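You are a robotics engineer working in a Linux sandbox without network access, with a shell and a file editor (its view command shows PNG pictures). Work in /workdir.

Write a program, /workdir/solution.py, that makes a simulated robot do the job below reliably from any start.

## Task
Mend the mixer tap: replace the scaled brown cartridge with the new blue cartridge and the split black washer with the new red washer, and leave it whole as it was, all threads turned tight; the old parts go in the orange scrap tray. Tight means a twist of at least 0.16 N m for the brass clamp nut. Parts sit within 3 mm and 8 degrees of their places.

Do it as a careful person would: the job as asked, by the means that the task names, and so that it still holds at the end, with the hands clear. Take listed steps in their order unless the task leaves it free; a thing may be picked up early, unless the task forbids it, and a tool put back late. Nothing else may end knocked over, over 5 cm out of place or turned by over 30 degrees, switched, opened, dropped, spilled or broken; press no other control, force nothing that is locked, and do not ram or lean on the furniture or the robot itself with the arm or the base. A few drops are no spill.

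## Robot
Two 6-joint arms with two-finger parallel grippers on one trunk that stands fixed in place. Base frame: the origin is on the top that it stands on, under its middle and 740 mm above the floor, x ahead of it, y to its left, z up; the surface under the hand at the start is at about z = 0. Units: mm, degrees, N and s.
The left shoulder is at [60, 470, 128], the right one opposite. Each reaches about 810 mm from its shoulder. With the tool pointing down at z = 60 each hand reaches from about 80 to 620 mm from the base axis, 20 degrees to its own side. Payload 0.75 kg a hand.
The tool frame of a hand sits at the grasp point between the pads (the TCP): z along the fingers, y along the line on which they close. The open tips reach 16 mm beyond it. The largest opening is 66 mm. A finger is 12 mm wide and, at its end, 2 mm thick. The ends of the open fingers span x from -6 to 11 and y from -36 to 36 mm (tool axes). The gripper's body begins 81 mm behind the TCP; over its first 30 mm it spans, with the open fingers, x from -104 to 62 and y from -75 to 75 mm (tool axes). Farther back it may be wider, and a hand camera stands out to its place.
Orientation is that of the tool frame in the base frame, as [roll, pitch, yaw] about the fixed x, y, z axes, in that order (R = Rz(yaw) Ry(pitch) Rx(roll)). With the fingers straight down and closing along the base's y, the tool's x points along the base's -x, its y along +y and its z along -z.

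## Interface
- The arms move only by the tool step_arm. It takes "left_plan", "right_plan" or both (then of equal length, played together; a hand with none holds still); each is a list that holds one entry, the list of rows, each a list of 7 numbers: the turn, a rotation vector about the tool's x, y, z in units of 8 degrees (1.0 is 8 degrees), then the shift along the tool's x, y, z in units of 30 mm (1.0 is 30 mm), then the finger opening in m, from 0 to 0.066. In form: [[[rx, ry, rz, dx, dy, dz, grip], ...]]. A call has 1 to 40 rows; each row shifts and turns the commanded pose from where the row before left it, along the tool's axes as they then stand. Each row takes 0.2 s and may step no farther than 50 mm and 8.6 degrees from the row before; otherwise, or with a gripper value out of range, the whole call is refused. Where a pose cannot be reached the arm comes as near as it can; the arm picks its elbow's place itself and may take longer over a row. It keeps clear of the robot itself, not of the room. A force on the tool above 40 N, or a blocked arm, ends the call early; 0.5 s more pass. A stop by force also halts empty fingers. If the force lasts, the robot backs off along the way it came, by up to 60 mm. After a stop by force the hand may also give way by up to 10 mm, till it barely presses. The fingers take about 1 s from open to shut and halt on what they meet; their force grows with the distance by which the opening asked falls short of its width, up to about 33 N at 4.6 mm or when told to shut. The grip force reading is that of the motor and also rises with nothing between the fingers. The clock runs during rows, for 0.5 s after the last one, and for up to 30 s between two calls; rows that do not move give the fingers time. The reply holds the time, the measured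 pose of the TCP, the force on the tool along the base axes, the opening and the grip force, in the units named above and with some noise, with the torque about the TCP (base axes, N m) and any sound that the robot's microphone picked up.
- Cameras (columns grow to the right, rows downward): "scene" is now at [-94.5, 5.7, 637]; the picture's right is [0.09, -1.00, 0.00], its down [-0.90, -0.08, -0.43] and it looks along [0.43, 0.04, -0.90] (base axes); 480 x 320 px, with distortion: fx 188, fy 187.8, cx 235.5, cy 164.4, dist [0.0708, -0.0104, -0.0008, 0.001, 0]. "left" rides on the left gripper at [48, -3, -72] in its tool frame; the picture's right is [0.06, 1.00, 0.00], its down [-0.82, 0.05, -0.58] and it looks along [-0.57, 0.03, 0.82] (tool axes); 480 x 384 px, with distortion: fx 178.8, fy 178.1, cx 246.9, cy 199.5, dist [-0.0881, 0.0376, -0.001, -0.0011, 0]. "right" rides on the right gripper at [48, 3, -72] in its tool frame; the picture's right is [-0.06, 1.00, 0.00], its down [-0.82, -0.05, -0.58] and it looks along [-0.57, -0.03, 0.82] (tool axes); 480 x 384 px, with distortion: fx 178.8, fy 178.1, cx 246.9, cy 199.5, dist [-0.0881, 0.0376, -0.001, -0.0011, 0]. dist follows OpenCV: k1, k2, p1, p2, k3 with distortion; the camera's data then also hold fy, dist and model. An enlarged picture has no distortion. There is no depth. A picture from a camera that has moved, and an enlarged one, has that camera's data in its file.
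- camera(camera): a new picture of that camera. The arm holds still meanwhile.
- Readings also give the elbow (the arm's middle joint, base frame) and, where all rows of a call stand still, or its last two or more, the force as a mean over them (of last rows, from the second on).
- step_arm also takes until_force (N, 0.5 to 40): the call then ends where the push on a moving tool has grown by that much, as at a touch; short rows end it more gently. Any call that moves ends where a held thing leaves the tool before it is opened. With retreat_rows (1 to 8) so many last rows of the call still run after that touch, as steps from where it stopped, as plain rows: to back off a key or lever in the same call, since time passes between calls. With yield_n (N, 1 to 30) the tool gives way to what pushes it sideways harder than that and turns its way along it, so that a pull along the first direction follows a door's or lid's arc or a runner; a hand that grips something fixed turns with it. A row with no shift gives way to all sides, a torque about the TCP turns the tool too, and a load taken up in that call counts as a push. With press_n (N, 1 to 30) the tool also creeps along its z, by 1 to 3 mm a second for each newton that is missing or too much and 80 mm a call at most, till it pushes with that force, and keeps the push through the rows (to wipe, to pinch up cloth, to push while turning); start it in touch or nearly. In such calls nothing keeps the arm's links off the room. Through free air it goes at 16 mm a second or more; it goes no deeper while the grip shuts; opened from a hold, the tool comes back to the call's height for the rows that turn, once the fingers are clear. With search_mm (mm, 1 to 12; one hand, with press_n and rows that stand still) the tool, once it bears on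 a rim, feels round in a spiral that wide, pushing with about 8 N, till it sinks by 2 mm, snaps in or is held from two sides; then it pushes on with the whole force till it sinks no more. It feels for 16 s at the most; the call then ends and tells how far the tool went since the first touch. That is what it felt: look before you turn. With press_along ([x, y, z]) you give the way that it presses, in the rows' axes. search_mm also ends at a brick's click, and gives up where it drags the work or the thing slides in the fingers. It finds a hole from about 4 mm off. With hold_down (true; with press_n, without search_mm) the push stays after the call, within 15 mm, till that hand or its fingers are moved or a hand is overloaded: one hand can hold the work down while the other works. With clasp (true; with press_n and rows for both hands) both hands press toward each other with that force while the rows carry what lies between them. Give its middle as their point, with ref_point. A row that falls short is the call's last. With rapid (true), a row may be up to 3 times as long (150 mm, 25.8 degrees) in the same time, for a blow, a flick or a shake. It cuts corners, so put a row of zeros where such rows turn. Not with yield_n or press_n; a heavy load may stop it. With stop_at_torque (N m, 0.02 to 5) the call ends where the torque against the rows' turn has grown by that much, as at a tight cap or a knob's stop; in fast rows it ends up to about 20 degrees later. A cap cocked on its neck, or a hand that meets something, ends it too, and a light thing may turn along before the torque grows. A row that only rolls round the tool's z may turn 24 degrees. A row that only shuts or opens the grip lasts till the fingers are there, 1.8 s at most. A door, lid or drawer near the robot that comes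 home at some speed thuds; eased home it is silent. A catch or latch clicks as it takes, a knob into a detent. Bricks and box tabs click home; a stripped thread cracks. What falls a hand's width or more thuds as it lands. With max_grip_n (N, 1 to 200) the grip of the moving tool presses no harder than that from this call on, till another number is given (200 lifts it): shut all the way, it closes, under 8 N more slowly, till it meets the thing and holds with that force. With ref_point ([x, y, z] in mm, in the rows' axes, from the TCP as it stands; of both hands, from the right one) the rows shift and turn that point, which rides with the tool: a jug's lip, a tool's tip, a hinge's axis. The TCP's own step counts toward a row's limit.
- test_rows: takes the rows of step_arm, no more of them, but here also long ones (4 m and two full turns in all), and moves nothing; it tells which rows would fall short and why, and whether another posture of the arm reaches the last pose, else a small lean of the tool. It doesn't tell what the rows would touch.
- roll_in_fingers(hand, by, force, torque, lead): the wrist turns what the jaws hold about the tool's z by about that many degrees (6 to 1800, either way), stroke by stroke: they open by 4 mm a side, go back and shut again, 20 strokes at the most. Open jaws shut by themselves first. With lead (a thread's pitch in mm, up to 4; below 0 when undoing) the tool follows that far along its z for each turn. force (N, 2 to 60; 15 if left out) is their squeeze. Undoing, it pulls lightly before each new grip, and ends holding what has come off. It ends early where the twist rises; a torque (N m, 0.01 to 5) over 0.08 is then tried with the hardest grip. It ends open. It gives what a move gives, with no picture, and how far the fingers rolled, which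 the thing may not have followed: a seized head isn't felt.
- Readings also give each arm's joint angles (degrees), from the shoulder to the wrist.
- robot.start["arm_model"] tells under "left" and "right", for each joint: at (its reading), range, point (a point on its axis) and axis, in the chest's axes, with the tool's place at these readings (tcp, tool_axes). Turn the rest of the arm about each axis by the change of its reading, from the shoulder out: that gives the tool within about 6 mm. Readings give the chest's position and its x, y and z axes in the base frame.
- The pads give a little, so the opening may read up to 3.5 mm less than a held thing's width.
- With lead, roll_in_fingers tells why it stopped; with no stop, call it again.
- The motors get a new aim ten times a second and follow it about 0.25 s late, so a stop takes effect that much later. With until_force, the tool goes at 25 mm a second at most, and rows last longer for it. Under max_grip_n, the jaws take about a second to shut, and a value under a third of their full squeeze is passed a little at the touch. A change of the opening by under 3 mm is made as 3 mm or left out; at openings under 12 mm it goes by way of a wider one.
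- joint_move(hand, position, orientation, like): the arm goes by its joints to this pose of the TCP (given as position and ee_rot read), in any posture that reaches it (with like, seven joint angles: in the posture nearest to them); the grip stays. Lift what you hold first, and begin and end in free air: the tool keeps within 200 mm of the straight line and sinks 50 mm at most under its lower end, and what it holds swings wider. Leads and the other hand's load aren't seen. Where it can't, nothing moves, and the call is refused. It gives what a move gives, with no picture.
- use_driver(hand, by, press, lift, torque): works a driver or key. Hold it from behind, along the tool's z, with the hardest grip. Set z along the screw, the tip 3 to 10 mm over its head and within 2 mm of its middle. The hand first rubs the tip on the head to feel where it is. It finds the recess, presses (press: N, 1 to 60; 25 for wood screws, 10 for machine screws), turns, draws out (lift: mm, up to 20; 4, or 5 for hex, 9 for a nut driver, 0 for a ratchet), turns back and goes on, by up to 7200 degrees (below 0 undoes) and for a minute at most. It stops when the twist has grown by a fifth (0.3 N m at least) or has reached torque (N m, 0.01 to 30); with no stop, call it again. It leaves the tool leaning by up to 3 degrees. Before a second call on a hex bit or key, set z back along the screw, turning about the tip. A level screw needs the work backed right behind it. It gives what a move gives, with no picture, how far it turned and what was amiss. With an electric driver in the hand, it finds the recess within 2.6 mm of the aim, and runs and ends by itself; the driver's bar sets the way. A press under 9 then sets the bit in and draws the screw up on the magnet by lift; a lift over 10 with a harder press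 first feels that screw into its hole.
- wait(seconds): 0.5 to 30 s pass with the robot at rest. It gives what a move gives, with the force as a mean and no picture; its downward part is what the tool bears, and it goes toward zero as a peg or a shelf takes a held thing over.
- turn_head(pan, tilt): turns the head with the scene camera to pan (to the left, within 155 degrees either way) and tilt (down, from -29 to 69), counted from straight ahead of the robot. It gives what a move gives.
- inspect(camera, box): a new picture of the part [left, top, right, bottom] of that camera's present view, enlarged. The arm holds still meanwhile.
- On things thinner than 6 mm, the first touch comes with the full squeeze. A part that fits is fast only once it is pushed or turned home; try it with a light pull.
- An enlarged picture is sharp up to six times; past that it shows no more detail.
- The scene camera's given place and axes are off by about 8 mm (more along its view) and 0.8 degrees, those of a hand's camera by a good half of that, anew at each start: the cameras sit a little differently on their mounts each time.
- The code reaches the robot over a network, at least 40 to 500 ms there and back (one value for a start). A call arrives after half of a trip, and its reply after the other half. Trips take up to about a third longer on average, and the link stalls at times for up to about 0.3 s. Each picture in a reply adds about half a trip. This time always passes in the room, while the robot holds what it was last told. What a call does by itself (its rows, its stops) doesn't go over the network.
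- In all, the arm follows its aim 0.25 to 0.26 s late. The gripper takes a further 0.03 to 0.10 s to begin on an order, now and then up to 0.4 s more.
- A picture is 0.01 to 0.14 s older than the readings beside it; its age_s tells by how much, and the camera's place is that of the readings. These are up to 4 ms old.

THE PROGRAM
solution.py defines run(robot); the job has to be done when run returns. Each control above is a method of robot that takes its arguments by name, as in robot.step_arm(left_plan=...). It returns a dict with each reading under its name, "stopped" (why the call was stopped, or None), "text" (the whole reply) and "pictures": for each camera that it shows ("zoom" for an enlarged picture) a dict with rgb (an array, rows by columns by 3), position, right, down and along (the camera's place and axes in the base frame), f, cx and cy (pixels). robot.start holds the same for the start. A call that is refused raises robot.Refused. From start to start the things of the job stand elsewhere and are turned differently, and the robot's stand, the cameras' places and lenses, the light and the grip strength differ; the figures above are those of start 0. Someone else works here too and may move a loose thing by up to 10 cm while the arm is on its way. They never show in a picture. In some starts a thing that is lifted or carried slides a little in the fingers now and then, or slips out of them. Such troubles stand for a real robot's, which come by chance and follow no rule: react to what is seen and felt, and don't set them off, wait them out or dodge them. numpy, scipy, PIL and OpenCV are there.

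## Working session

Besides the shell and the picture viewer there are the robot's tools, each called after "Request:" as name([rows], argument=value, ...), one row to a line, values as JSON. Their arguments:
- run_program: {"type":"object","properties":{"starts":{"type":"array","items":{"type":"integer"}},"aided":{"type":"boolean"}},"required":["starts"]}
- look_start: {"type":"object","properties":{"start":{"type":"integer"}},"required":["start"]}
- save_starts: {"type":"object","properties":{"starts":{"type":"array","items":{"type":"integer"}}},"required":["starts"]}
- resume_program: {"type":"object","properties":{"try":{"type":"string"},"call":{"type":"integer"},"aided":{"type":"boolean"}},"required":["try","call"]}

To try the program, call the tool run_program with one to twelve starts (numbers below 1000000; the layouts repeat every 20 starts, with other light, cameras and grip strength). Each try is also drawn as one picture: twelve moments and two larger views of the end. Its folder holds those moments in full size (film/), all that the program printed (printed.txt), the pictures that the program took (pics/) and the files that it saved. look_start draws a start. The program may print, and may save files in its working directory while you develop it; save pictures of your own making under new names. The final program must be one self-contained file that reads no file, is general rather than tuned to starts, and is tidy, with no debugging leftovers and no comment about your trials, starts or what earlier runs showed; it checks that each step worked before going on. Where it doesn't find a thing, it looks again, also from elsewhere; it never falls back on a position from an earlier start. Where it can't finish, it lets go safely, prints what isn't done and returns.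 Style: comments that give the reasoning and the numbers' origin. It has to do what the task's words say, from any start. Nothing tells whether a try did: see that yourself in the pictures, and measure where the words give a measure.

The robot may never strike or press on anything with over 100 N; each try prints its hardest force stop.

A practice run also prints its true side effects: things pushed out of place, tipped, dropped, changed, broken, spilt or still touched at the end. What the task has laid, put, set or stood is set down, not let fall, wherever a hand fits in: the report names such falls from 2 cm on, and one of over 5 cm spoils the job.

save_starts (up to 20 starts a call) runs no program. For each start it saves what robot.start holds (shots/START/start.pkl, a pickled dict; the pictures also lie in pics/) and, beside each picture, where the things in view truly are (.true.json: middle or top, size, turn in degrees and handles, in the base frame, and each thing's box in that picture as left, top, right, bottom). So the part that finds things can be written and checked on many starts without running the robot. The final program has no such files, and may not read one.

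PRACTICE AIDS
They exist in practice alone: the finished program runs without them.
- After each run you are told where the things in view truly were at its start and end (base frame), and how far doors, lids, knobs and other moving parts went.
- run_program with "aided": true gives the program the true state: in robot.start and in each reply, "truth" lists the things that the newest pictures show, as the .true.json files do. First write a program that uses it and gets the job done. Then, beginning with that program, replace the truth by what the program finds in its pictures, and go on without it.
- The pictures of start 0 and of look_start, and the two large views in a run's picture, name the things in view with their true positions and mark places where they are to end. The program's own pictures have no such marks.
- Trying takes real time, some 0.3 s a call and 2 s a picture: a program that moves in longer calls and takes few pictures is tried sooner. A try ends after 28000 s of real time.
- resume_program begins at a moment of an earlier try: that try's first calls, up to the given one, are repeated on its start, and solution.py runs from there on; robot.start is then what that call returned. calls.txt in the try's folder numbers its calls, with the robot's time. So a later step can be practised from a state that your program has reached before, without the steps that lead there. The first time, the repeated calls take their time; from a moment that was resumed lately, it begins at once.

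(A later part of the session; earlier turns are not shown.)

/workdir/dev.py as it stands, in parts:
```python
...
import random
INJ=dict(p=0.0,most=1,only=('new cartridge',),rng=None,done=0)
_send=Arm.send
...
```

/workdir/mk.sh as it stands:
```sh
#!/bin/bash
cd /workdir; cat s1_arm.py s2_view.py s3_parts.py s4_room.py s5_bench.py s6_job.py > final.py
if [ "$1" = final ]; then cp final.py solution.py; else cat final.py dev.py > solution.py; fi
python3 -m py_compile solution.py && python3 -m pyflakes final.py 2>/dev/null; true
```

```bash
cd /workdir && sed -n 1,280p s5_bench.py
```

```text
# ---------------------------------------------------------------------------------------------
# Finding, picking and placing
# ---------------------------------------------------------------------------------------------

ALL_ROUND = range(-180, 180, 15)
PINCH = Pose([PAD_X, 0, TIP - 2])             # where the fingertips bear on a part, in the tool frame


class Bench:
    """The two arms, the cameras and all that is known of the things on the table."""

    def __init__(self, robot):
        self.robot = robot
        self.arms = [Arm(robot, "right"), Arm(robot, "left")]
        self.handle = Part("handle", HANDLE, 22, 21, 135, 3, ("blue", 0.08, 21, 8, 50),
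                           twists=(0, -25, 25, 180), enough=0.8, lever=83)
        self.shroud = Part("shroud", cap_shape(25.5, 23.5, 44.5, "any", None), 25.5, 44.5, 86, 12,
                           ("rough", 0.12, 25, 900, 6000))
        self.nut = Part("nut", cap_shape(22.05, 18.3, 39, "brass", "brass"), 22, 39, 88.5, 9,
                        ("brass", 0.2, 25, 700, 3500))
        self.old_washer = Part("old washer", washer_shape("dark"), 16, 8, 116, 2, ("dark", 0.3, 6, 200, 1100), 8)
        self.old_cartridge = Part("old cartridge", cartridge_shape("any"), 15, 82, 66, 36,
                                  ("brass", 0.12, 30, 400, 3500))
        self.washer = Part("new washer", washer_shape("red"), 16, 8, 116, 2, ("red", 0.25, 6, 200, 1100), 5)
        self.cartridge = Part("new cartridge", cartridge_shape("blue"), 15, 82, 66, 20, ("blue", 0.15, 30, 250, 2500),
                              twists=(0, -15, 15, -30, 30, -45, 45, 180, -150, 150))
        self.tray = Part("tray", TRAY, 0.1, 25, 0, 0, ("orange", 0.35, 24, 9000, 26000))
        self.tray.cloud = np.concatenate([oblong(75, 55, 14) + UP * z for z in (12, 25)])
        for part in (self.handle, self.shroud, self.nut, self.old_washer, self.old_cartridge):
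            part.on_tap = True
        self.room = Room([self.handle, self.shroud, self.nut, self.old_washer, self.old_cartridge,
                          self.washer, self.cartridge, self.tray])
        self.busy = None                      # the arm that is out over the table
        self.tap = {}                         # the tap's pose as each arm reads it
        self.lens, self.aside = None, np.eye(3)

    # -- moving about --

    def travel(self, arm, p, R, within=2.0):
        """Up, across at the cruising height, and down to p; the other arm gets out of the way."""
        if self.busy not in (None, arm):
            self.rest(self.busy)
        self.busy = arm
        if np.hypot(*(p - arm.p)[:2]) > 20 or np.abs(angles(R @ arm.R.T)).max() > 20:
            z = max(CRUISE, min(p[2], arm.p[2]))
            if arm.p[2] < z - 8:
                arm.move(at_height(arm.p, z))
            arm.move(at_height(p, max(z, p[2])), R)
        if arm.p[2] > p[2] + 40:              # a long move may end 8 mm off
            arm.settle(at_height(p, arm.p[2]), R, 4)
            arm.move(p + UP * 10, R)
        arm.settle(p, R, within)

    def rest(self, arm):
        """To the arm's own side, where it is clear of the work and of the scene camera's view."""
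        self.travel(arm, np.array([190.0, np.sign(arm.shoulder[1]) * 340, 250]), upright(0), 6)
        self.busy = None

    # -- looking --

    def scene(self, points):
        R, p = self.aside @ camera_axes(self.lens), np.array(self.lens["position"], float)
        picture = self.robot.inspect(camera="scene", box=frame(self.lens, R, p, points))["pictures"]["zoom"]
        return View(picture, R, p)

    def sight(self, arm, shape, guess, margin):
        """An enlarged picture of a shape that is no farther than margin from the guess."""
        edges = guess(shape.outline((arm.pose(arm.eye_p) - guess.p) @ guess.R)[0])
        return arm.look(np.concatenate([edges + step for step in block((0, 0), margin + 3, -3, 3)]))

    def measure(self, arm, shape, guess, reach, shift, tilt=0.4, yaw=0.01, heights=(0,)):
        self.view = self.sight(arm, shape, guess, reach)
        found = search(self.view, shape, variants(guess, heights=heights), reach)
        return fit(self.view, shape, found, shift, tilt, yaw)

    def check_camera(self, arm):
        """The fingers show how the camera really sits on the hand."""
        arm.fingers(WIDE)
        view = arm.look(arm.pose([[x, y, z] for x in (-8, 8) for y in (-44, 44) for z in (-10, 22)]))
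        view.hand = None
        pose = fit(view, FINGERS, search(view, FINGERS, variants(arm.pose, heights=range(-9, 10, 3)), 11), 4, 0.45, 0.45)
        if pose.match < 0.8:
            raise Trouble("the %s camera does not show its fingers" % arm.side)
        arm.eye_R, arm.eye_p = pose.R.T @ view.R, (view.p - pose.p) @ pose.R

    def check_wrist(self, arm, tap):
        """Sights the dots on the tap from several places, which gives its pose and the wrist's skew."""
        dots, sights = tap([DOT_X, 0, 156]), []
        home = at_height(arm.shoulder - dots, 0)
        near = max(0.0, np.linalg.norm(home) - 525)          # the reach at the cruising height
        home /= np.linalg.norm(home)
        for back, aside, z in ((40, 0, 270), (5, 40, 205), (5, -40, 205), (0, 0, 190), (60, 0, 205), (20, 0, 240)):
            if len(sights) == 4:
                break
            p = at_height(dots + home * (near + back) + np.cross(UP, home) * aside, z)
            # The camera looks between the fingers, so it has to be on the side away from the dots.
            away = p - dots + home * 15
            self.travel(arm, p, upright(np.degrees(np.arctan2(-away[1], -away[0]))), 4)
            view = arm.look(block(dots, 22 if sights else 45, 146, 166))
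            pairs = dot_pairs(view, 156)
            if len(pairs) == 1:
                sights.append((arm.p, arm.q, np.c_[(pairs[0] - view.centre) / view.f, [1, 1]]))
                dots = view.on_level(pairs[0], 156).mean(0)

        def misses(x):
            result = [x[:3] * 0.03]           # a skew of 3 degrees weighs as a miss of 0.1 mm
            for p, q, rays in sights:
                R = arm.chain(q + np.r_[0, 0, 0, x[:3]])[1]
                local = ((x[3:6] + np.outer([1, -1], [x[6], x[7], 0]) - p) @ R - arm.eye_p) @ arm.eye_R
                result.append((local - rays * local[:, 2:])[:, :2].ravel())
            return np.concatenate(result)

        solved = least_squares(misses, np.r_[0, 0, 0, dots, tap.R[:2, 1] * DOT_Y])
        if len(sights) < 4 or solved.fun.std() > 0.8:
            raise Trouble("the %s camera cannot sight the tap" % arm.side)
        arm.skew[3:], dots, half = solved.x[:3], solved.x[3:6], at_height(solved.x[6:], 0)
        arm.note_pose(arm.p, arm.read_R, arm.q)
        self.tap[arm] = under_dots(dots + half, dots - half, 156)
        return solved.fun.std()

    def tiles(self, z):
        """Enlarged scene pictures that cover the table in reach, its middle first."""
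        for x in (260, 60, 460):
            for y in (0, -290, 290):
                yield self.scene([[x + a, y + b, z] for a in (-125, 125) for b in (-175, 175)])

    def survey(self):
        for arm in self.arms:
            self.rest(arm)
        self.robot.turn_head(pan=0, tilt=60)
        self.lens = self.robot.camera(camera="scene")["pictures"]["scene"]
        for view in self.tiles(156):
            pairs = dot_pairs(view, 156)
            if pairs:                         # the leaflet shows such dots too, but stands farther off
                dots = min((view.on_level(pair, 156) for pair in pairs), key=lambda pair: pair[0][0])
                break
        else:
            raise Trouble("the tap is not in sight")
        tap = under_dots(*dots, 156)
        self.room.add_tap(tap)
        # The right arm does the fitting, unless the tap is near the end of its reach only.
        right, left = (arm.overreach(tap([0, 0, 160])) for arm in self.arms)
        self.main, self.helper = self.arms[::-1] if right > max(left + 35, -10) else self.arms
        for arm in (self.helper, self.main):
            self.check_camera(arm)
            self.check_wrist(arm, tap)
        self.rest(self.main)
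        tap = self.tap[self.main]
        self.room.add_tap(tap)
        # The scene camera sits a little askew; the dots, whose place is now known, show by how much.
        self.aside = Rotation.align_vectors([tap([DOT_X, 0, 156]) - view.p], [dots.mean(0) - view.p])[0].as_matrix() @ self.aside
        view = self.scene([[x, y, 0] for x in (20, 620) for y in (-420, 420)])
        pose = search(view, LEAFLET, variants(Pose(tap([-170, 0, 0]), tap.R), range(-32, 33, 4)), 260)
        if pose.match > 0.5:
            self.room.add_leaflet(search(view, LEAFLET, variants(pose, range(-3, 4)), 25))
        for thing in (self.tray, self.washer, self.cartridge):
            thing.pose = next(iter(self.candidates(view, thing)), None)

    def in_tray(self, p, margin=0.0):
        tray = self.tray.pose
        return tray is not None and (np.abs((p - tray.p) @ tray.R)[:2] < np.add((75, 55), margin)).all()

    def candidates(self, view, part):
        """Where patches of the part's cue lie on the table: large ones first, those on known things last."""
        def covered(points, p):
            return np.linalg.norm(view.project(points) - view.project(p), axis=1).min() < 10 * view.scale(p)

        tint, level, z, least, most = part.cue
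        found, known, leaflet = [], self.room.points([part]), self.room.fixed.get("leaflet")
        for middle, count, pixels in view.blobs(tint, level, 8):
            p = view.on_level(middle, z)[0]
            area = count / view.scale(p) ** 2
            if not (least < area < most and 0 < p[0] < 600 and abs(p[1]) < 520 and view.shows(p[None])[0]):
                continue
            if min(np.hypot(*(p - arm.shoulder)[:2]) for arm in self.arms) < 150:
                continue
            if leaflet is not None and covered(leaflet, p):       # its drawings show all the parts
                continue
            if part is self.tray:
                centre, (a, b), yaw = cv2.minAreaRect(np.float32(view.on_level(pixels, z)[:, :2]))
                found.append(Pose(at_height(centre, 0), spin(yaw + 90 * (b > a)), area))
            else:
                doubt = most * (covered(known, p) or self.in_tray(p, 10))
                found.append(Pose(at_height(p, 0), self.tap[self.main].R, area - doubt))
        return sorted(found, key=lambda pose: -pose.match)

    def overlook(self, arm, pose, yaw=0.0, back=0.0):
        """Brings the hand over a place at the cruising height, turned as near to yaw as is safe."""
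        options = []
        for twist in ALL_ROUND:
            R = upright(yaw + twist)
            p = at_height(pose.p + R[:, 0] * back, CRUISE)
            options.append((p, arm.in_reach(p, R), abs(twist) / 6))
        self.travel(arm, *(self.room.best(arm, options, arm.grip) or min(options, key=lambda o: o[2])[:2]), 5)

    def plausible(self, arm, part, pose):
        """Whether the part can really lie where its outline has just been found."""
        middle = pose(part.middle)
        if pose(part.cloud)[:, 2].min() < -9 or np.hypot(*(middle - self.tap[arm].p)[:2]) < 30:
            return False                      # in the table (heights are good to 6 mm) or in the tap
        if any(other is not part and other.pose and other.sure and other.height > 30
               and np.linalg.norm(other.pose(other.middle) - middle) < other.radius + 8
               for other in self.room.things):
            return False
        if part in (self.nut, self.shroud) and not part.sure and pose.tilt < 45:
            return hole_shows(self.view, part, pose, 1.5)         # on its head it has the same outline
        if part is self.shroud and 45 < pose.tilt < 135:
            return pose.match > 0.5           # any two straight edges give nearly that much
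        return True

    def confirm(self, arm, part, guess):
        """The part's pose if the hand camera finds it near the guess, else None."""
        middle = guess(part.middle)
        self.overlook(arm, Pose(middle), wrap(guess.yaw + 180) if part is self.handle else 0.0)
        guesses, reach = [guess], 22
        if part is self.handle:
            view = arm.look(block(guess.p, 45, 0, 25))
            guesses, reach = [under_dots(*view.on_level(pair, 21), 21) for pair in dot_pairs(view, 21)], 3
        elif not part.sure and part is not self.tray:
            guesses, reach = part.postures(arm.look(block(middle, 70, 0, part.height)), guess), 6
        best, least = None, 0.6 if part.height < 10 else part.enough  # a washer shows clearly
        for pose in guesses:
            yaw = 8 if part in (self.handle, self.tray) or pose.tilt > 45 else 0.01
            pose = self.measure(arm, part.shape, pose, reach, (5, 5, 4), yaw=yaw)
            if 45 < pose.tilt < 135:          # a lying part needs a second round to get its direction
                pose = fit(self.view, part.shape, pose, 3, 0.4, yaw)
            if pose.match > (best.match if best else least) and self.plausible(arm, part, pose):
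                best = pose
        if best and best.tilt > 45:           # other things can pass for it, but from one place only
            self.overlook(arm, Pose(best(part.middle)), (best.towards_top + 90) % 180 - 90, 50)
            best = self.measure(arm, part.shape, best, 9, 3, yaw=3)
            if 30 < part.height and best.tilt < 135:
                view = arm.look(block(best(UP * 22), 0.75 * part.height, 0, 2 * part.radius))
                best = self.measure(arm, part.shape, right_way_round(view, part, best), 5, 3, yaw=3)
            return best if best.match > least - 0.1 else None
        if best is None:
            return None
        best = best.plumb(part.height / 2)
        return self.front_of_cartridge(squared_up(self.view, best)) if part is self.cartridge else best

    def front_of_cartridge(self, pose):
        """The square stem leaves four ways for the rib to point; each view shows two at best."""
        first, unseen = pose.yaw % 90 - 45, {0, 1, 2, 3}
        nearer, farther = sorted(self.arms, key=lambda arm: arm.overreach(pose.p))
        for arm in [nearer] + [farther] * int(farther.overreach(pose.p) < 60):
            for twist in (0, 180, 90, -90):
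                self.overlook(arm, pose, wrap(first + twist), 45)
                seen = self.measure(arm, self.cartridge.shape, pose, 14, (3, 3, 2))
                if seen.match < self.cartridge.enough:
                    return None
                faces = variants(squared_up(self.view, seen.plumb(41)), range(0, 360, 90))
                mark = search(self.view, MARK, faces, 1.0)
                if mark.match > 0.55:
                    return Pose(pose.p, mark.R)
                sight = at_height(self.view.p - seen.p, 0)
                unseen -= {k for k in range(4) if faces[k].R[:, 0] @ sight > 0.6 * np.linalg.norm(sight)}
        # The arms may not get round to the rib's side at all.
        return Pose(pose.p, faces[unseen.pop()].R) if len(unseen) == 1 else None

    def looker(self, arm, pose):
        """This arm, unless it cannot get over the place and the other is nearer."""
        return arm if arm.overreach(pose.p) < 60 else min(self.arms, key=lambda one: one.overreach(pose.p))

    def leads(self, arm, part):
        """Places where a part may be: where it last was, round about there, then all over the table."""
        last = part.pose
        if last and np.hypot(*(last.p - self.tap[arm].p)[:2]) > 30:
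            yield last
        part.sure = False
        for yaw in (0, 180) if last else ():
            looker = self.looker(arm, last)
            self.overlook(looker, last, yaw, 50)
            found = self.candidates(looker.look(block(last.p, 130, 0, 40)), part)
            yield from [pose for pose in found if pose.match > 0][:2]
        self.rest(self.busy or arm)
        found = sorted((pose for view in self.tiles(0) for pose in self.candidates(view, part)), key=lambda pose: -pose.match)
        apart = [pose for k, pose in enumerate(found) if all(np.linalg.norm(pose.p - other.p) > 25 for other in found[:k])]
        yield from apart[:5]
        if part is not self.tray and self.tray.pose:              # no cue is sure against the orange
            yield from (Pose(self.tray.pose([x, y, 0])) for x in (-32, 32) for y in (-22, 22))
```

```bash
cd /workdir && sed -n 281,530p s5_bench.py
```

```text
    def locate(self, arm, part):
        """Finds a part where it was last seen or, if it has moved, wherever it is now.

        It gives the arm that has seen it: each arm reads places a few mm differently.
        """
        for guess in self.leads(arm, part):
            looker = self.looker(arm, guess)
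            if not looker.holding and looker.grip < WIDE:
                looker.fingers(WIDE)
            pose = self.confirm(looker, part, guess)
            if pose:
                part.pose, part.sure = pose, pose.tilt < 45
                return looker
        part.pose = None
        raise Trouble("the %s is not in sight" % part.name)

    # -- handling --

    def grasp(self, arm, part, pose, tips, pitches, without=()):
        """The best hand pose to take a part with the fingertips that far above its foot, or None."""
        options = []
        for twist in part.twists or ALL_ROUND:
            yaw = twist + (pose.yaw + 180 if part.twists else 0)
            for pitch in pitches:
                R = upright(yaw) @ turn([0, pitch, 0])
                tip = pose([0, 0, tips + 5 * abs(np.sin(np.radians(pitch)))])
                options.append((tip - R @ [PAD_X, 0, TIP], R, abs(pitch) * 0.8 + abs(twist) / (15 if part.twists else 45)))
        return self.room.best(arm, options, self.ajar(part), [part, *without])

    def table_grasp(self, arm, part, pose, turning=False, without=()):
        """The best hand pose to take a part off the table at pose, or None.

        Over a fallen part the hand leans towards its top, so that leaning the other way gives it a
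        quarter turn. The hand's block clears the table up to 41 degrees, and its camera up to 49.
        Unless it has to be turning, a grip that only serves to move the part will do as well.
        """
        if pose.tilt < 45:
            return self.grasp(arm, part, pose, part.tips, range(-32, 33, 8), without)
        leans, ways, options = [(41, 0), (-49, 180)], [(yaw, 0) for yaw in ALL_ROUND], []
        if pose.tilt < 135:                   # rolled round its axis, the hand avoids what stands beside it
            ways = [(pose.towards_top, roll) for roll in (0, -10, 10, -20, 20)]
            leans += [(pitch, side) for pitch in (0, -15, 15, -30, 30) for side in (0, 180) if not turning]
        tips = oblong(5, self.ajar(part) / 2 + 2, 1) + [PAD_X, 0, TIP]
        for pitch, side in leans:
            for yaw, roll in ways:
                R = turn(pose.R[:, 2] * roll) @ upright(yaw + side) @ turn([0, pitch, 0])
                p = pose(part.middle) - R @ [PAD_X, 0, TIP - 5]
                p[2] = max(p[2], 3 - (tips @ R[2]).min())         # the fingertips stay off the table
                cost = abs(wrap(yaw + side)) / 45 + abs(roll) / 2 + (0 if abs(pitch) > 40 else 30 + abs(pitch) / 5)
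                options.append((p, R, cost))
        return self.room.best(arm, options, self.ajar(part), [part, *without])

    @staticmethod
    def ajar(part):
        return min(WIDE, 2 * part.radius + 18)

    def grip(self, arm, part, pose):
        """Shuts the fingers on a part that stands at pose."""
        arm.fingers(0, part.squeeze)
        if not part.least_width < arm.opening < 2 * part.radius + 4.5:  # a cartridge's rib adds 3 mm
            arm.fingers(self.ajar(part))
            raise Trouble("the fingers did not close on the " + part.name)
        part.held = arm.pose.sees(pose)
        pinched = part.held(UP * part.held.sees(PINCH).p[2])
        part.held.p[1] -= pinched[1]          # the jaws have centred it
        arm.holding = part

    def let_go(self, arm):
        part, arm.holding = arm.holding, None
        arm.fingers(self.ajar(part))

    def in_hand(self, arm, standing=False):
        """Sees how the held part lies in the fingers, and gives its pose.

        While it still stands its tilt is known. Later it can slide, and swing about the fingertips.
        """
        part = arm.holding
        shape, yaw = part.shape, 2 if part.twists else 0.01
        if arm.squeeze < FIRM:                # a washer, squashed along the tool's y
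            shape = washer_shape(part.cue[0], arm.opening)
            part.held.R = Rotation.align_vectors([part.held.R[:, 2]], [-UP])[0].as_matrix() @ FINGERS_DOWN
        view = self.sight(arm, shape, arm.pose @ part.held, 5)
        guess, tips = arm.pose @ part.held, arm.pose @ PINCH
        if standing:
            pose = fit(view, shape, guess, 2, 0.3, yaw, start=search(view, shape, variants(guess, heights=(-3, 0, 3)), 3))
        else:
            pose = fit(view, shape, guess, (0.7, 0.5, 2), (1.5, 5), yaw, tips)
            if pose.match < max(0.85 * part.held.match, part.enough + 0.1):
                # The flat pads keep its axis square to the line on which they close.
                guess = guess.swung(-arm.R[:, 0] * np.degrees(np.arcsin(part.held.R[1, 2])), tips.p)
                view = self.sight(arm, shape, guess, 8 + 0.5 * (part.height - part.tips))
                changes = np.array([(swing, slide) for swing in range(-42, 43, 3)
                                    for slide in range(-3, min(part.height - part.tips, 26), 3)])
                guesses = [guess.swung(arm.R[:, 1] * swing, tips.p).raised(-slide) for swing, slide in changes]
                start = search(view, shape, guesses, 2, np.abs(changes) @ [0.002, 0.005])
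                other = fit(view, shape, guess, (0.7, 0.5, 2), (1.5, 5), yaw, tips, start)
                pose = other if other.match > pose.match + 0.05 else pose
        if pose.match < part.enough:
            raise Unclear("it is not clear how the %s lies in the fingers" % part.name)
        part.held = arm.pose.sees(pose)
        return pose

    def way_to(self, arm, pose, keyed, without=()):
        """The best hand pose that brings the held part to pose, or None."""
        part, options = arm.holding, []
        for twist in (0,) if keyed else ALL_ROUND:
            R = spin(twist) @ pose.R @ part.held.R.T
            # The shroud shows in the end, so it keeps its front where that can be done.
            cost = abs(twist) / 5 if part is self.shroud else abs(heading(R @ FINGERS_DOWN)) / 45
            options.append((pose.p - R @ part.held.p, R, cost))
        return self.room.best(arm, options, self.ajar(part), [part, *without])

    def hand_for(self, arm, pose, keyed, without=()):
        hand = self.way_to(arm, pose, keyed, without)
        if hand is None:
            raise Trouble("the hand cannot bring the %s to its place" % arm.holding.name)
        return hand

    def pick(self, arm, part):
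        """Takes a part that this arm has just located off the table."""
        hand, fallen = self.table_grasp(arm, part, part.pose), part.pose.tilt > 45
        if hand is None:
            raise Trouble("there is no room to take the " + part.name)
        p, R = hand
        self.travel(arm, p + UP * min(part.height - part.tips + 18, 50), R)
        # A leaning hand reads places up to 12 mm differently from an upright one.
        pose = self.measure(arm, part.shape, part.pose, 15 if fallen else 9, 3, yaw=3 if part.twists or fallen else 0.01)
        if pose.match < part.enough - 0.1 * fallen:
            raise Trouble("the %s has gone from under the hand" % part.name)
        pose = pose if fallen else pose.plumb(0.7 * part.height)
        p, part.pose = p + pose(part.middle) - part.pose(part.middle), pose
        arm.fingers(self.ajar(part))
        arm.settle(p + UP * 5, R, 1.5)
        arm.settle(p, R, 0.8)
        if np.linalg.norm(arm.p - p) > 6:     # the arm keeps clear of the robot by itself
            self.room.shunned.append((arm, p, R))
            raise Trouble("the hand does not get to the " + part.name)
        # It may have been moved even now, and jaws that catch only the handle's lever tip it over.
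        if self.measure(arm, part.shape, pose, 4, 3).match < part.enough / 2:
            raise Trouble("the %s has gone from between the fingers" % part.name)
        self.grip(arm, part, pose)
        part.pose = None
        self.in_hand(arm, True)
        arm.move(arm.p + UP * 30, pace=10)

    def put(self, arm, pose):
        """Sets the held part down on the surface at pose."""
        part = arm.holding
        for height in (CRUISE, 0):            # it may shift on the way, so look before each stretch
            try:
                self.in_hand(arm)
                clear = 6
            except Unclear:                   # it may have slid down as far as its top
                clear = part.height - part.tips + 6
            p, R = self.hand_for(arm, pose, part is self.handle or pose.tilt > 45)
            try:
                self.travel(arm, at_height(p, max(height, p[2] + clear + 6)), R, 5 if height else 2)
            except Trouble:
                if height or not (arm.holding and arm.stopped):
                    raise
                clear = arm.p[2] - p[2]       # it has met the table already
        # Down in steps of 2 mm (8 N where the arm is stiffest), till the hand no longer follows.
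        # Friction can swallow one step, so well above the table it takes two to count as a touch.
        for height in np.arange(clear, -13, -2):
            before = arm.p[2]
            arm.move(p + UP * height, R, pace=4, push=0)
            behind = arm.p[2] - p[2] - height
            if arm.force[2] > 12 or (before - arm.p[2] < 0.8 and behind > (1.5 if height < 7 else 3.3)):
                break
        pose = (arm.pose @ part.held).raised(p[2] - arm.p[2])
        part.on_tap, part.sure = False, pose.tilt < 45 and arm.p[2] < p[2] + 10
        arm.move(arm.p + UP * 0.7, R, pace=4)  # so that the opening fingers drag nothing along
        part.pose = Pose(pose.p, spin(pose.yaw)) if part.sure else pose
        self.let_go(arm)
        arm.move(arm.p + UP * (part.height - part.tips + 15), pace=15)

    def stand_by(self, arm, arms):
        """Puts the held part on a free place of the table that these arms reach."""
        part, tap = arm.holding, self.tap[arm]
        # Few places are in reach of both arms, so one of those is kept free for handing things over.
        relay = self.room.spots(self.cartridge, self.arms, tap)[:1] if len(set(arms)) == 1 else []
        spots = self.room.spots(part, arms, tap, relay) + self.room.spots(part, [arm], tap)
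        for spot in spots:
            if self.way_to(arm, spot, part is self.handle):
                return self.put(arm, spot)
        # One that cannot be stood up yet is laid on its side, where the next grip can turn it.
        x, _, z = part.held.R[:, 2]
        spots.sort(key=lambda spot: max(arm.overreach(spot.p), -80))  # well within reach first
        for spot in spots if part is not self.handle else ():
            for yaw in sorted(ALL_ROUND, key=abs):
                R = upright(yaw) @ turn([0, np.degrees(np.arctan(z / x)), 0]) @ part.held.R
                pose = Pose(spot.p + UP * part.radius - R @ part.middle, R)
                if self.way_to(arm, pose, True) and self.table_grasp(arm, part, pose, True):
                    return self.put(arm, pose)
        raise Trouble("there is no free place for the " + part.name)

    def taker(self, arm, part):
        """This arm if it can take the part with the fingers straight down, else the one that leans least.

        A fallen part goes to an arm that can give it the quarter turn.
        """
        def lean(one):
            hand = part.pose and self.table_grasp(one, part, part.pose)
            if hand and part.pose.tilt > 45:
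                return 0 if self.table_grasp(one, part, part.pose, True) else 45
            return round(Pose(hand[0], hand[1] @ FINGERS_DOWN).tilt) if hand else 90

        other = self.arms[arm is self.arms[0]]
        return arm if lean(arm) < 10 or lean(arm) <= lean(other) else other

    def find(self, arm, part):
        """Locates a part with the arm that is best placed to take it, and gives that arm."""
        looker = self.locate(self.taker(arm, part), part)
        taker = self.taker(arm, part)
        return looker if taker is looker else self.locate(taker, part)

    def make_room(self, arm, part):
        """Moves the nearest loose part away from one that is hemmed in."""
        def distance(other):
            return np.linalg.norm(other.pose(other.cloud) - part.pose(part.middle), axis=1).min()

        loose = [other for other in self.room.things
                 if other not in (part, self.tray) and other.pose and not self.in_tray(other.pose.p)]
        if not any(self.table_grasp(one, part, part.pose, without=loose) for one in self.arms):
            raise Trouble("there is no room to take the " + part.name)
        other = min(loose, key=distance)
        taker = self.find(arm, other)
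        self.pick(taker, other)
        self.stand_by(taker, [taker, self.main])

    def fetch(self, arm, part):
        """Takes a part off the table with the fingers straight down.

        One that has fallen over, stands in a narrow place or too far off is first put on a free place.
        """
        for _ in range(8):
            taker = self.find(arm, part)
            if not any(self.table_grasp(one, part, part.pose) for one in self.arms):
                self.make_room(arm, part)
                continue
            stood = part.pose.tilt < 45
            self.pick(taker, part)
            if taker is arm and part.held.R[2, 2] < -np.cos(np.radians(12)):
                return
            self.stand_by(taker, [taker, arm])
            part.sure = part.sure and stood   # which end of a lying nut is its top shows only now
        raise Trouble("the %s cannot be taken straight" % part.name)
```

```bash
cd /workdir && cat s6_job.py
```

```text
# ---------------------------------------------------------------------------------------------
# The job
# ---------------------------------------------------------------------------------------------

class Job(Bench):
    """Takes the tap apart, scraps the old parts and builds it up again."""

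    def at_tap(self, arm, z):
        return self.tap[arm].raised(z)

    def hover(self, arm, top):
        """Brings the open hand over the tap, with the fingertips 8 mm above the height top."""
        arm.fingers(WIDE)
        self.travel(arm, self.at_tap(arm, max(top + TIP + 8, 150)).p, upright(self.tap[arm].yaw + 180), 1.5)

    def see_on_tap(self, arm, shape, foot, top, **options):
        """Measures a shape on the tap's axis whose origin is at the height foot."""
        self.hover(arm, top)
        return self.measure(arm, shape, self.at_tap(arm, foot), 4, **{"shift": 2, **options})

    # -- taking parts off --

    def see_seated(self, arm, part):
        """The pose of a part that has not been touched yet."""
        if part in (self.old_washer, self.old_cartridge):         # their stem shows best
            stem = self.see_on_tap(arm, cartridge_shape("any", 58), 66, 148, shift=(2, 2, 1), yaw=2)
            pose = stem.plumb(70).raised(part.seat - 66)
        else:
            pose = self.see_on_tap(arm, part.shape, part.seat, max(148, part.seat + part.height),
                                   yaw=2 if part.twists else 0.01, heights=(-3, 0, 3)).plumb(part.height)
        if pose.match < part.enough:
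            raise Trouble("the %s is not seen on the tap" % part.name)
        if part is self.nut:                  # it shows the tap's axis better than the handle's dots
            self.tap[arm] = Pose(pose.p - UP * part.seat, self.tap[arm].R)
        return pose

    def seek_on_tap(self, arm, part):
        """The pose of a part that may be anywhere from its seat to the top of the stem, or None."""
        shape = {self.old_cartridge: cartridge_shape("any", 50), self.cartridge: cartridge_shape("blue", 33)}.get(part, part.shape)
        seat = self.at_tap(arm, part.seat)
        arm.fingers(WIDE)
        self.overlook(arm, seat, wrap(seat.yaw + 180), 50)            # from aside, which shows a tilt
        view = arm.look(block(seat.p, 40, part.seat, 185))
        found = []
        for tilt in (0, 10, 20, 30):
            guesses = [pose.swung(spin(way) @ [tilt, 0, 0], at_height(seat.p, max(pose.p[2], 98)))
                       for pose in variants(seat, heights=range(0, 43, 3)) for way in range(0, 360, 30 if tilt else 360)]
            found.append(fit(view, shape, search(view, shape, guesses, 5 + tilt / 6), 2, 5 if tilt else 1, 8))
        pose = max(found, key=lambda pose: pose.match - pose.tilt / 150)
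        if pose.match > 0.75 * part.enough:
            self.hover(arm, max(148, pose(part.cloud)[:, 2].max() + 4))
            pose = self.measure(arm, shape, pose, 4, 2, 1.5, 5)
        return pose if pose.match > max(part.enough, 0.55) else None

    def take_off(self, arm, part):
        """Takes a part off the tap if it is there, and tells whether it was."""
        near = part.pose is None or np.hypot(*(part.pose.p - self.tap[arm].p)[:2]) < 120
        if not (part.on_tap or (near and not part.sure)):             # it may have fallen onto the tap
            return False
        pose = self.see_seated(arm, part) if part.sure else self.seek_on_tap(arm, part)
        part.on_tap = pose is not None
        if pose is None:
            part.pose = part.pose or self.at_tap(arm, 0)
            return False
        part.pose, part.seated = None, part.seated or pose
        if part is self.nut:
            self.unscrew(arm, Pose(pose.p, pose.R))
        else:
            # A washer overhangs the cartridge, so it can be gripped over its whole height; a
            # cartridge only above the tap's neck, which ends at 98 mm.
            tips = 0 if part.height < 10 else max(part.tips, 102 - pose.p[2]) if part.height > 50 else part.tips
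            hand = self.grasp(arm, part, pose, tips, range(-8, 9, 4), ["tap"])
            if hand is None:
                raise Trouble("the hand cannot get at the %s on the tap" % part.name)
            arm.fingers(self.ajar(part))
            self.travel(arm, *hand, 0.8)
            self.grip(arm, part, pose)
            self.in_hand(arm, part.sure)
        self.pull(arm, 106 if part.height > 50 else 156)
        return True

    def pull(self, arm, z):
        """Pulls the held part straight up till its foot is at z; push fits take up to 25 N."""
        p, R = arm.p + UP * max(z + 2 - (arm.pose @ arm.holding.held).p[2], 5), arm.R
        for force in (0, 10, 18, 25, 30, 30):
            arm.move(p, R, pace=5, push=-force)
            if arm.p[2] > p[2] - 5:
                arm.holding.on_tap = False
                return
            if arm.stopped:                   # it is cocked, which a new grip puts right
                break
        raise Trouble("the %s does not come off" % arm.holding.name)

    # -- the nut --

    def roll(self, arm, by, **options):
        count = int(abs(by) / 22) + 1
        arm.aim[5] += by * arm.way
        arm.send([[0.0, 0.0, by / count / 8, 0.0, 0.0, 0.0, arm.grip / 1000]] * count + arm.still(1), **options)

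    def grip_nut(self, arm, nut, roll, pad):
        """Turns the open hand till its last joint reads roll, and shuts it with the nut at x = pad."""
        self.roll(arm, (roll - arm.q[5]) * arm.way)
        R = arm.in_reach(nut([0, 0, self.nut.tips + TIP]), upright(arm.yaw))
        arm.settle(nut([0, 0, self.nut.tips]) - R @ [pad, 0, TIP], R, 1.0)
        self.grip(arm, self.nut, nut)

    def stroke(self, arm, nut, by, **options):
        """Three quarters of a turn. The jaws centre the hand at both ends, which gives the nut's axis."""
        self.grip_nut(arm, nut, -by / 2 * arm.way, 0.2)
        first = arm.pose
        if by > 0:
            arm.move(arm.p, arm.R, push=3)
        self.roll(arm, by, **options)
        if not arm.stopped:
            felt = first([(arm.p - first.p) @ first.R[:, 0], 0, TIP])
            nut.p[:2] += np.clip(felt - nut.p, -2, 2)[:2]

    def unscrew(self, arm, nut):
        """Ends holding the nut, once a light pull lifts it.

        The thread has 3.3 turns of 1.5 mm. A loose nut rests on it 4.5 mm above its seat, and may
        jam there if it is turned on.
        """
        loose = self.nut.seated.p[2] + 4.5
        strokes = 0 if nut.p[2] > loose - 1.5 else round((loose + 1.1 - nut.p[2]) / 1.125)
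        front = nut([0, 0, self.nut.tips + TIP]), upright(self.tap[arm].yaw + 180)
        arm.fingers(self.ajar(self.nut))
        self.travel(arm, *front, 0.8)
        for _ in range(6):
            for _ in range(strokes):
                self.stroke(arm, nut, -270)
                self.let_go(arm)
            nut.p[2] = max(nut.p[2], loose)
            arm.settle(nut([0, 0, self.nut.tips + TIP]), front[1], 2)
            self.grip_nut(arm, nut, arm.q[5], PAD_X)
            self.in_hand(arm, nut.tilt < 2)   # the grip straightens a nut that has fallen back askew
            low = arm.p
            arm.move(low + UP * 10, pace=4, push=-4)
            if arm.p[2] > low[2] + 5:
                return
            self.let_go(arm)
            strokes = 1
        raise Trouble("the nut does not come loose")

    def screw_down(self, arm, nut):
        for _ in range(10):
            self.stroke(arm, nut, 270, stop_at_torque=0.2)
            snug = arm.stopped or arm.twist > 0.15
            self.let_go(arm)
            if not snug:
                continue
            # Jaws that slide far round a tight nut run off it: the rest goes in small steps, well centred.
            self.grip_nut(arm, nut, 0, PAD_X)
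            twists = []
            while len(twists) < 14 and not (twists[-2:] and min(twists[-2:]) > 0.42):
                self.roll(arm, 3)
                twists.append(arm.twist)
            self.let_go(arm)
            if min(twists[-3:]) > 0.27 or min(twists[-2:]) > 0.42:
                return
        raise Trouble("the nut does not get tight")

    # -- putting parts on --

    def slide_on(self, part, seat, entry, steps):
        """Lines the held part up above entry, lowers it by steps and looks whether it went on straight.

        entry and the steps (height, push) count from the seat. It gives the hand's pose for the seat.
        """
        arm, keyed = self.main, bool(part.twists)
        arm.snapped = False
        self.in_hand(arm)
        p, R = self.hand_for(arm, seat, keyed, ["tap"])
        if np.linalg.norm(p + UP * entry - arm.p) > 10:
            self.travel(arm, p + UP * (entry + 11), R)
            self.in_hand(arm)
        for nudge in ((0, 0), (0, 0), (0, 0), (1.2, 0), (-1.2, 0), (0, 1.2), (0, -1.2)):
            p, R = self.hand_for(arm, Pose(seat([*nudge, 0]), seat.R), keyed, ["tap"])
            arm.line_up(p + UP * (entry + 2), R)
            for height, push in steps:
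                for _ in range(2):            # friction alone may hold the hand up by 4 mm
                    arm.move(p + UP * height, R, pace=4, push=push)
                    if arm.p[2] < p[2] + height + 2.5:
                        break
                else:
                    break
            pose = self.in_hand(arm)
            if pose.tilt < 5 and pose.p[2] < seat.p[2] + steps[-1][0] + 3:
                part.on_tap = True
                return at_height(p, arm.p[2] + seat.p[2] - pose.p[2]), R
            arm.move(p + UP * (entry + 11), R, pace=5)
            self.in_hand(arm)
        raise Trouble("the %s does not go on" % part.name)

    def press(self, p, R, pushes):
        """Pushes harder and harder, till a snap is heard."""
        for push in pushes:
            if not self.main.snapped:
                self.main.move(p, R, pace=4, push=push)

    def press_on_top(self, top, opening, pushes):
        """Presses with the bare fingertips on a part that has slid in the grip instead of going home."""
        arm, R = self.main, upright(top.yaw + 180)
        p = top.p - R @ [PAD_X, 0, TIP]
        self.travel(arm, p + UP * 10, R, 0.8)
        arm.fingers(opening)
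        self.press(p, R, pushes)
        arm.move(p + UP * 10, R, pace=5)

    def rise(self):
        self.let_go(self.main)
        self.main.move(at_height(self.main.p, self.at_tap(self.main, 180).p[2]), pace=15)

    def is_home(self, part, within):
        """Whether a part is seen as low as it sat in the whole tap."""
        pose = self.see_on_tap(self.main, part.shape, part.seat, max(148, part.seat + part.height),
                               yaw=3 if part.twists else 0.01, heights=(-3, 0, 3))
        return pose.match > part.enough and abs(pose.p[2] - part.seated.p[2]) < within

    def snap_on(self, part, seat, entry, steps, pushes, opening):
        """Fits the shroud or the handle; opening is where the fingertips find its top face."""
        arm = self.main
        p, R = self.slide_on(part, seat, entry, steps)
        self.press(p, R, pushes)
        self.rise()
        if not arm.snapped:
            self.press_on_top(seat.raised(part.height), opening, (10, 20, 28, 34))
        if not self.is_home(part, 2.5 if arm.snapped else 0.8):
            raise Trouble("the %s does not snap home" % part.name)

    # -- the steps --

    def park(self, part):
        """Leaves a part on the table, wherever it is now."""
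        if self.take_off(self.main, part):
            self.stand_by(self.main, [self.main])
        elif not part.sure:
            self.locate(self.main, part)

    def scrap(self, part):
        def reaches(arm):
            return arm.overreach(self.at_tap(arm, 150).p) < 0 and arm.overreach(self.tray.pose.p + UP * 60) < -30

        if self.tray.pose is None:
            self.locate(self.arms[1], self.tray)
        arm = next(filter(reaches, (self.main, self.helper)), self.main)
        if self.take_off(arm, part) and not reaches(arm):
            self.stand_by(arm, self.arms)
        if not arm.holding:
            if not part.sure:
                self.locate(arm, part)
            arm = min(self.arms, key=lambda arm: arm.overreach(self.tray.pose.p))
            # One that has fallen into the tray is set down properly as well, if a hand fits in.
            if self.in_tray(part.pose(part.middle)) and not self.table_grasp(arm, part, part.pose):
                return
            self.fetch(arm, part)
        self.locate(arm, self.tray)
        # The tray's floor is 4 mm up, and each old part gets one half of it.
        taken = (self.old_washer.pose or self.tap[arm]).p
        self.put(arm, Pose(max((self.tray.pose([x, 0, 4]) for x in (-30, 30)), key=lambda p: np.linalg.norm(p - taken))))
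        self.locate(arm, self.tray)
        if not self.in_tray(part.pose.p, -15):
            raise Trouble("the %s is not in the tray" % part.name)

    def fit_cartridge(self, part):
        arm = self.main
        self.park(part)
        neck = self.see_on_tap(arm, NECK, 0, 98).plumb(97)
        if neck.match < 0.4:
            raise Trouble("the tap's neck is not seen")
        seat = Pose(at_height(neck.p, self.tap[arm].p[2] + part.seat), self.tap[arm].R)
        self.fetch(arm, part)
        p, R = self.slide_on(part, seat, 34, ((30, 2), (25, 5), (19, 6)))
        self.let_go(arm)
        # The fingers take it again 38 mm above its foot, or they would meet the neck.
        p = at_height(p, seat.p[2] + 38 + TIP)
        arm.settle(p + UP * 19, R, 1)
        pose = self.measure(arm, cartridge_shape("blue", 16), seat.raised(19), 3, 2, yaw=4, heights=(-3, 0, 3))
        to_go = pose.p[2] - seat.p[2]
        arm.settle(p + UP * to_go, R, 1)
        self.grip(arm, part, seat.raised(to_go))
        # The rib has some 5 degrees of play in its slot, which the handle would show.
        p, R = at_height(p, arm.p[2] - to_go), spin(np.clip(wrap(seat.yaw - pose.yaw), -5, 5)) @ R
        arm.move(p + UP * 9, R, pace=4, push=6)
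        self.press(p, R, (6, 12, 18))
        self.rise()
        for first in (True, False):
            part.seated = self.see_on_tap(arm, cartridge_shape("blue", 33), 66, 148, yaw=3, heights=(0, 3, 6)).plumb(66)
            high = part.seated.p[2] - seat.p[2]
            if part.seated.match < 0.4 or not (first and 1.2 < high < 8):
                break
            self.press_on_top(part.seated.raised(part.height - high), 0, (6, 12, 18))
        if part.seated.match < 0.4 or abs(high) > 2.5:
            raise Trouble("the new cartridge is not home")

    def fit_washer(self, part):
        arm, seat = self.main, self.cartridge.seated.raised(50)
        self.park(part)
        self.fetch(arm, part)
        self.slide_on(part, seat, 32, ((19, 0),))
        arm.fingers(0, FIRM)                  # round the stem it can't fold any more
        p, R = self.slide_on(part, seat, 16, ((13, 1), (8, 1)))
        self.press(p + UP, R, (2, 5))
        self.rise()
        pose = self.see_on_tap(arm, part.shape, 116, 148, tilt=4)
        if pose.match < 0.4 or pose.tilt > 6 or abs(pose.p[2] - seat.p[2]) > 3:
            raise Trouble("the new washer is not home")

    def fit_nut(self, part):
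        arm = self.main
        self.park(part)
        self.fetch(arm, part)
        p, R = self.slide_on(part, part.seated, 60, ((44, 0), (33, 0), (24, 0), (15, 0), (9, 1), (5, 3)))
        self.press(p + UP * 5, R, (5,))
        self.let_go(arm)
        self.screw_down(arm, part.seated.raised(3))
        arm.move(self.at_tap(arm, 180).p, pace=15)
        if not self.is_home(part, 2):
            raise Trouble("the nut is not home")

    def fit_shroud(self, part):
        self.park(part)
        self.fetch(self.main, part)
        self.snap_on(part, part.seated, 62, ((46, 0), (37, 1), (25, 1), (13, 1), (4, 2)), (6, 12, 18, 24), 34)

    def fit_handle(self, part):
        self.park(part)
        stem = self.see_on_tap(self.main, cartridge_shape("blue", 58), 66, 148, shift=(2, 2, 1), yaw=3).plumb(82)
        if stem.match < 0.4:
            raise Trouble("the stem is not seen")
        self.fetch(self.main, part)
        self.snap_on(part, stem.raised(part.seat - 66), 13, ((10, 2), (5, 3)), (4, 10, 16, 22), 12)

    # -- when a step fails --

    def free_hands(self):
        """Sets down whatever is held, and lifts the hands clear."""
        for arm in self.arms:
            if arm.holding and arm.holding.on_tap:
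                self.let_go(arm)
            if arm.holding:
                self.stand_by(arm, [arm])
            elif arm is self.busy:
                arm.fingers(max(arm.grip, 50))
                arm.move(at_height(arm.p, max(arm.p[2], CRUISE)), pace=15)

    def attempt(self, step, part):
        """Each new attempt begins by finding out where the part has got to."""
        for left in range(4, -1, -1):
            try:
                if left < 4 or any(arm.holding for arm in self.arms):
                    self.free_hands()
                return step(part) if part else step()
            except (Trouble, self.robot.Refused):
                if not left:
                    raise
                if part:
                    part.sure = False

    def run(self):
        steps = [("find the tap", self.survey, None)]
        steps += [("take off the " + part.name, self.park, part) for part in (self.handle, self.shroud, self.nut)]
        steps += [("scrap the " + part.name, self.scrap, part) for part in (self.old_washer, self.old_cartridge)]
        steps += [("fit the " + part.name, step, part) for step, part in (
            (self.fit_cartridge, self.cartridge), (self.fit_washer, self.washer), (self.fit_nut, self.nut),
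            (self.fit_shroud, self.shroud), (self.fit_handle, self.handle))]
        undone = [name for name, _, _ in steps]
        for name, step, part in steps:
            try:
                self.attempt(step, part)
                undone.remove(name)
            except (Trouble, self.robot.Refused) as trouble:
                print("Could not %s, because %s." % (name, trouble))
                if step != self.scrap or part.on_tap:     # a stray old part need not leave the tap in pieces
                    break
        print("Not done: %s." % ", ".join(undone) if undone else "The tap is mended, and the old parts are in the tray.")
        for step in [self.free_hands] + [lambda arm=arm: self.rest(arm) for arm in self.arms]:
            try:
                step()
            except (Trouble, self.robot.Refused) as trouble:
                print("The hands may not be clear, because %s." % trouble)


def run(robot):
    Job(robot).run()
```

```bash
cd /workdir && sed -i "s/^INJ=dict(p=0.0,most=1,only=('new cartridge',)/INJ=dict(p=0.6,most=1,only=('new cartridge',)/" dev.py && grep -n "^INJ" dev.py && ./mk.sh && cat tr.sh lg.sh
```

```text
72:INJ=dict(p=0.6,most=1,only=('new cartridge',),rng=None,done=0)
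#!/bin/bash
# tr.sh RUN : troubles per start
for d in runs/$1_start${2:-*}; do echo "== ${d##*start} $(tail -1 $d/log.txt | awk '{print $1,$2,$5}') $(head -c 60 $d/printed.txt)"; grep "!!\|STOP" $d/log.txt | grep -v "torque grew\|slipped out" | sed 's/; the commanded.*//; s/(the readings.*//; s/stopped in row.*hand)://; s/ Trouble//' | awk '{k=$1; if(k!=last || /STOP|INJ/ || prev ~ /STOP|INJ/) {$2="";print}; last=k; prev=$0}' | tr -s ' ' | sed 's/\[ /[/g' | cut -c1-${W:-110}; done
#!/bin/bash
# lg.sh RUN START FROM TO [moves]
awk -v a=$3 -v b=$4 '$1+0>=a && $1+0<=b' runs/$1_start$2/${5:-log}.txt | grep -v "> in_hand\|< in_hand\|< see_on\|< confirm\|look drift" | tr -s ' ' | sed 's/\[ /[/g; s/; the commanded.*//' | cut -c1-${W:-130}
```

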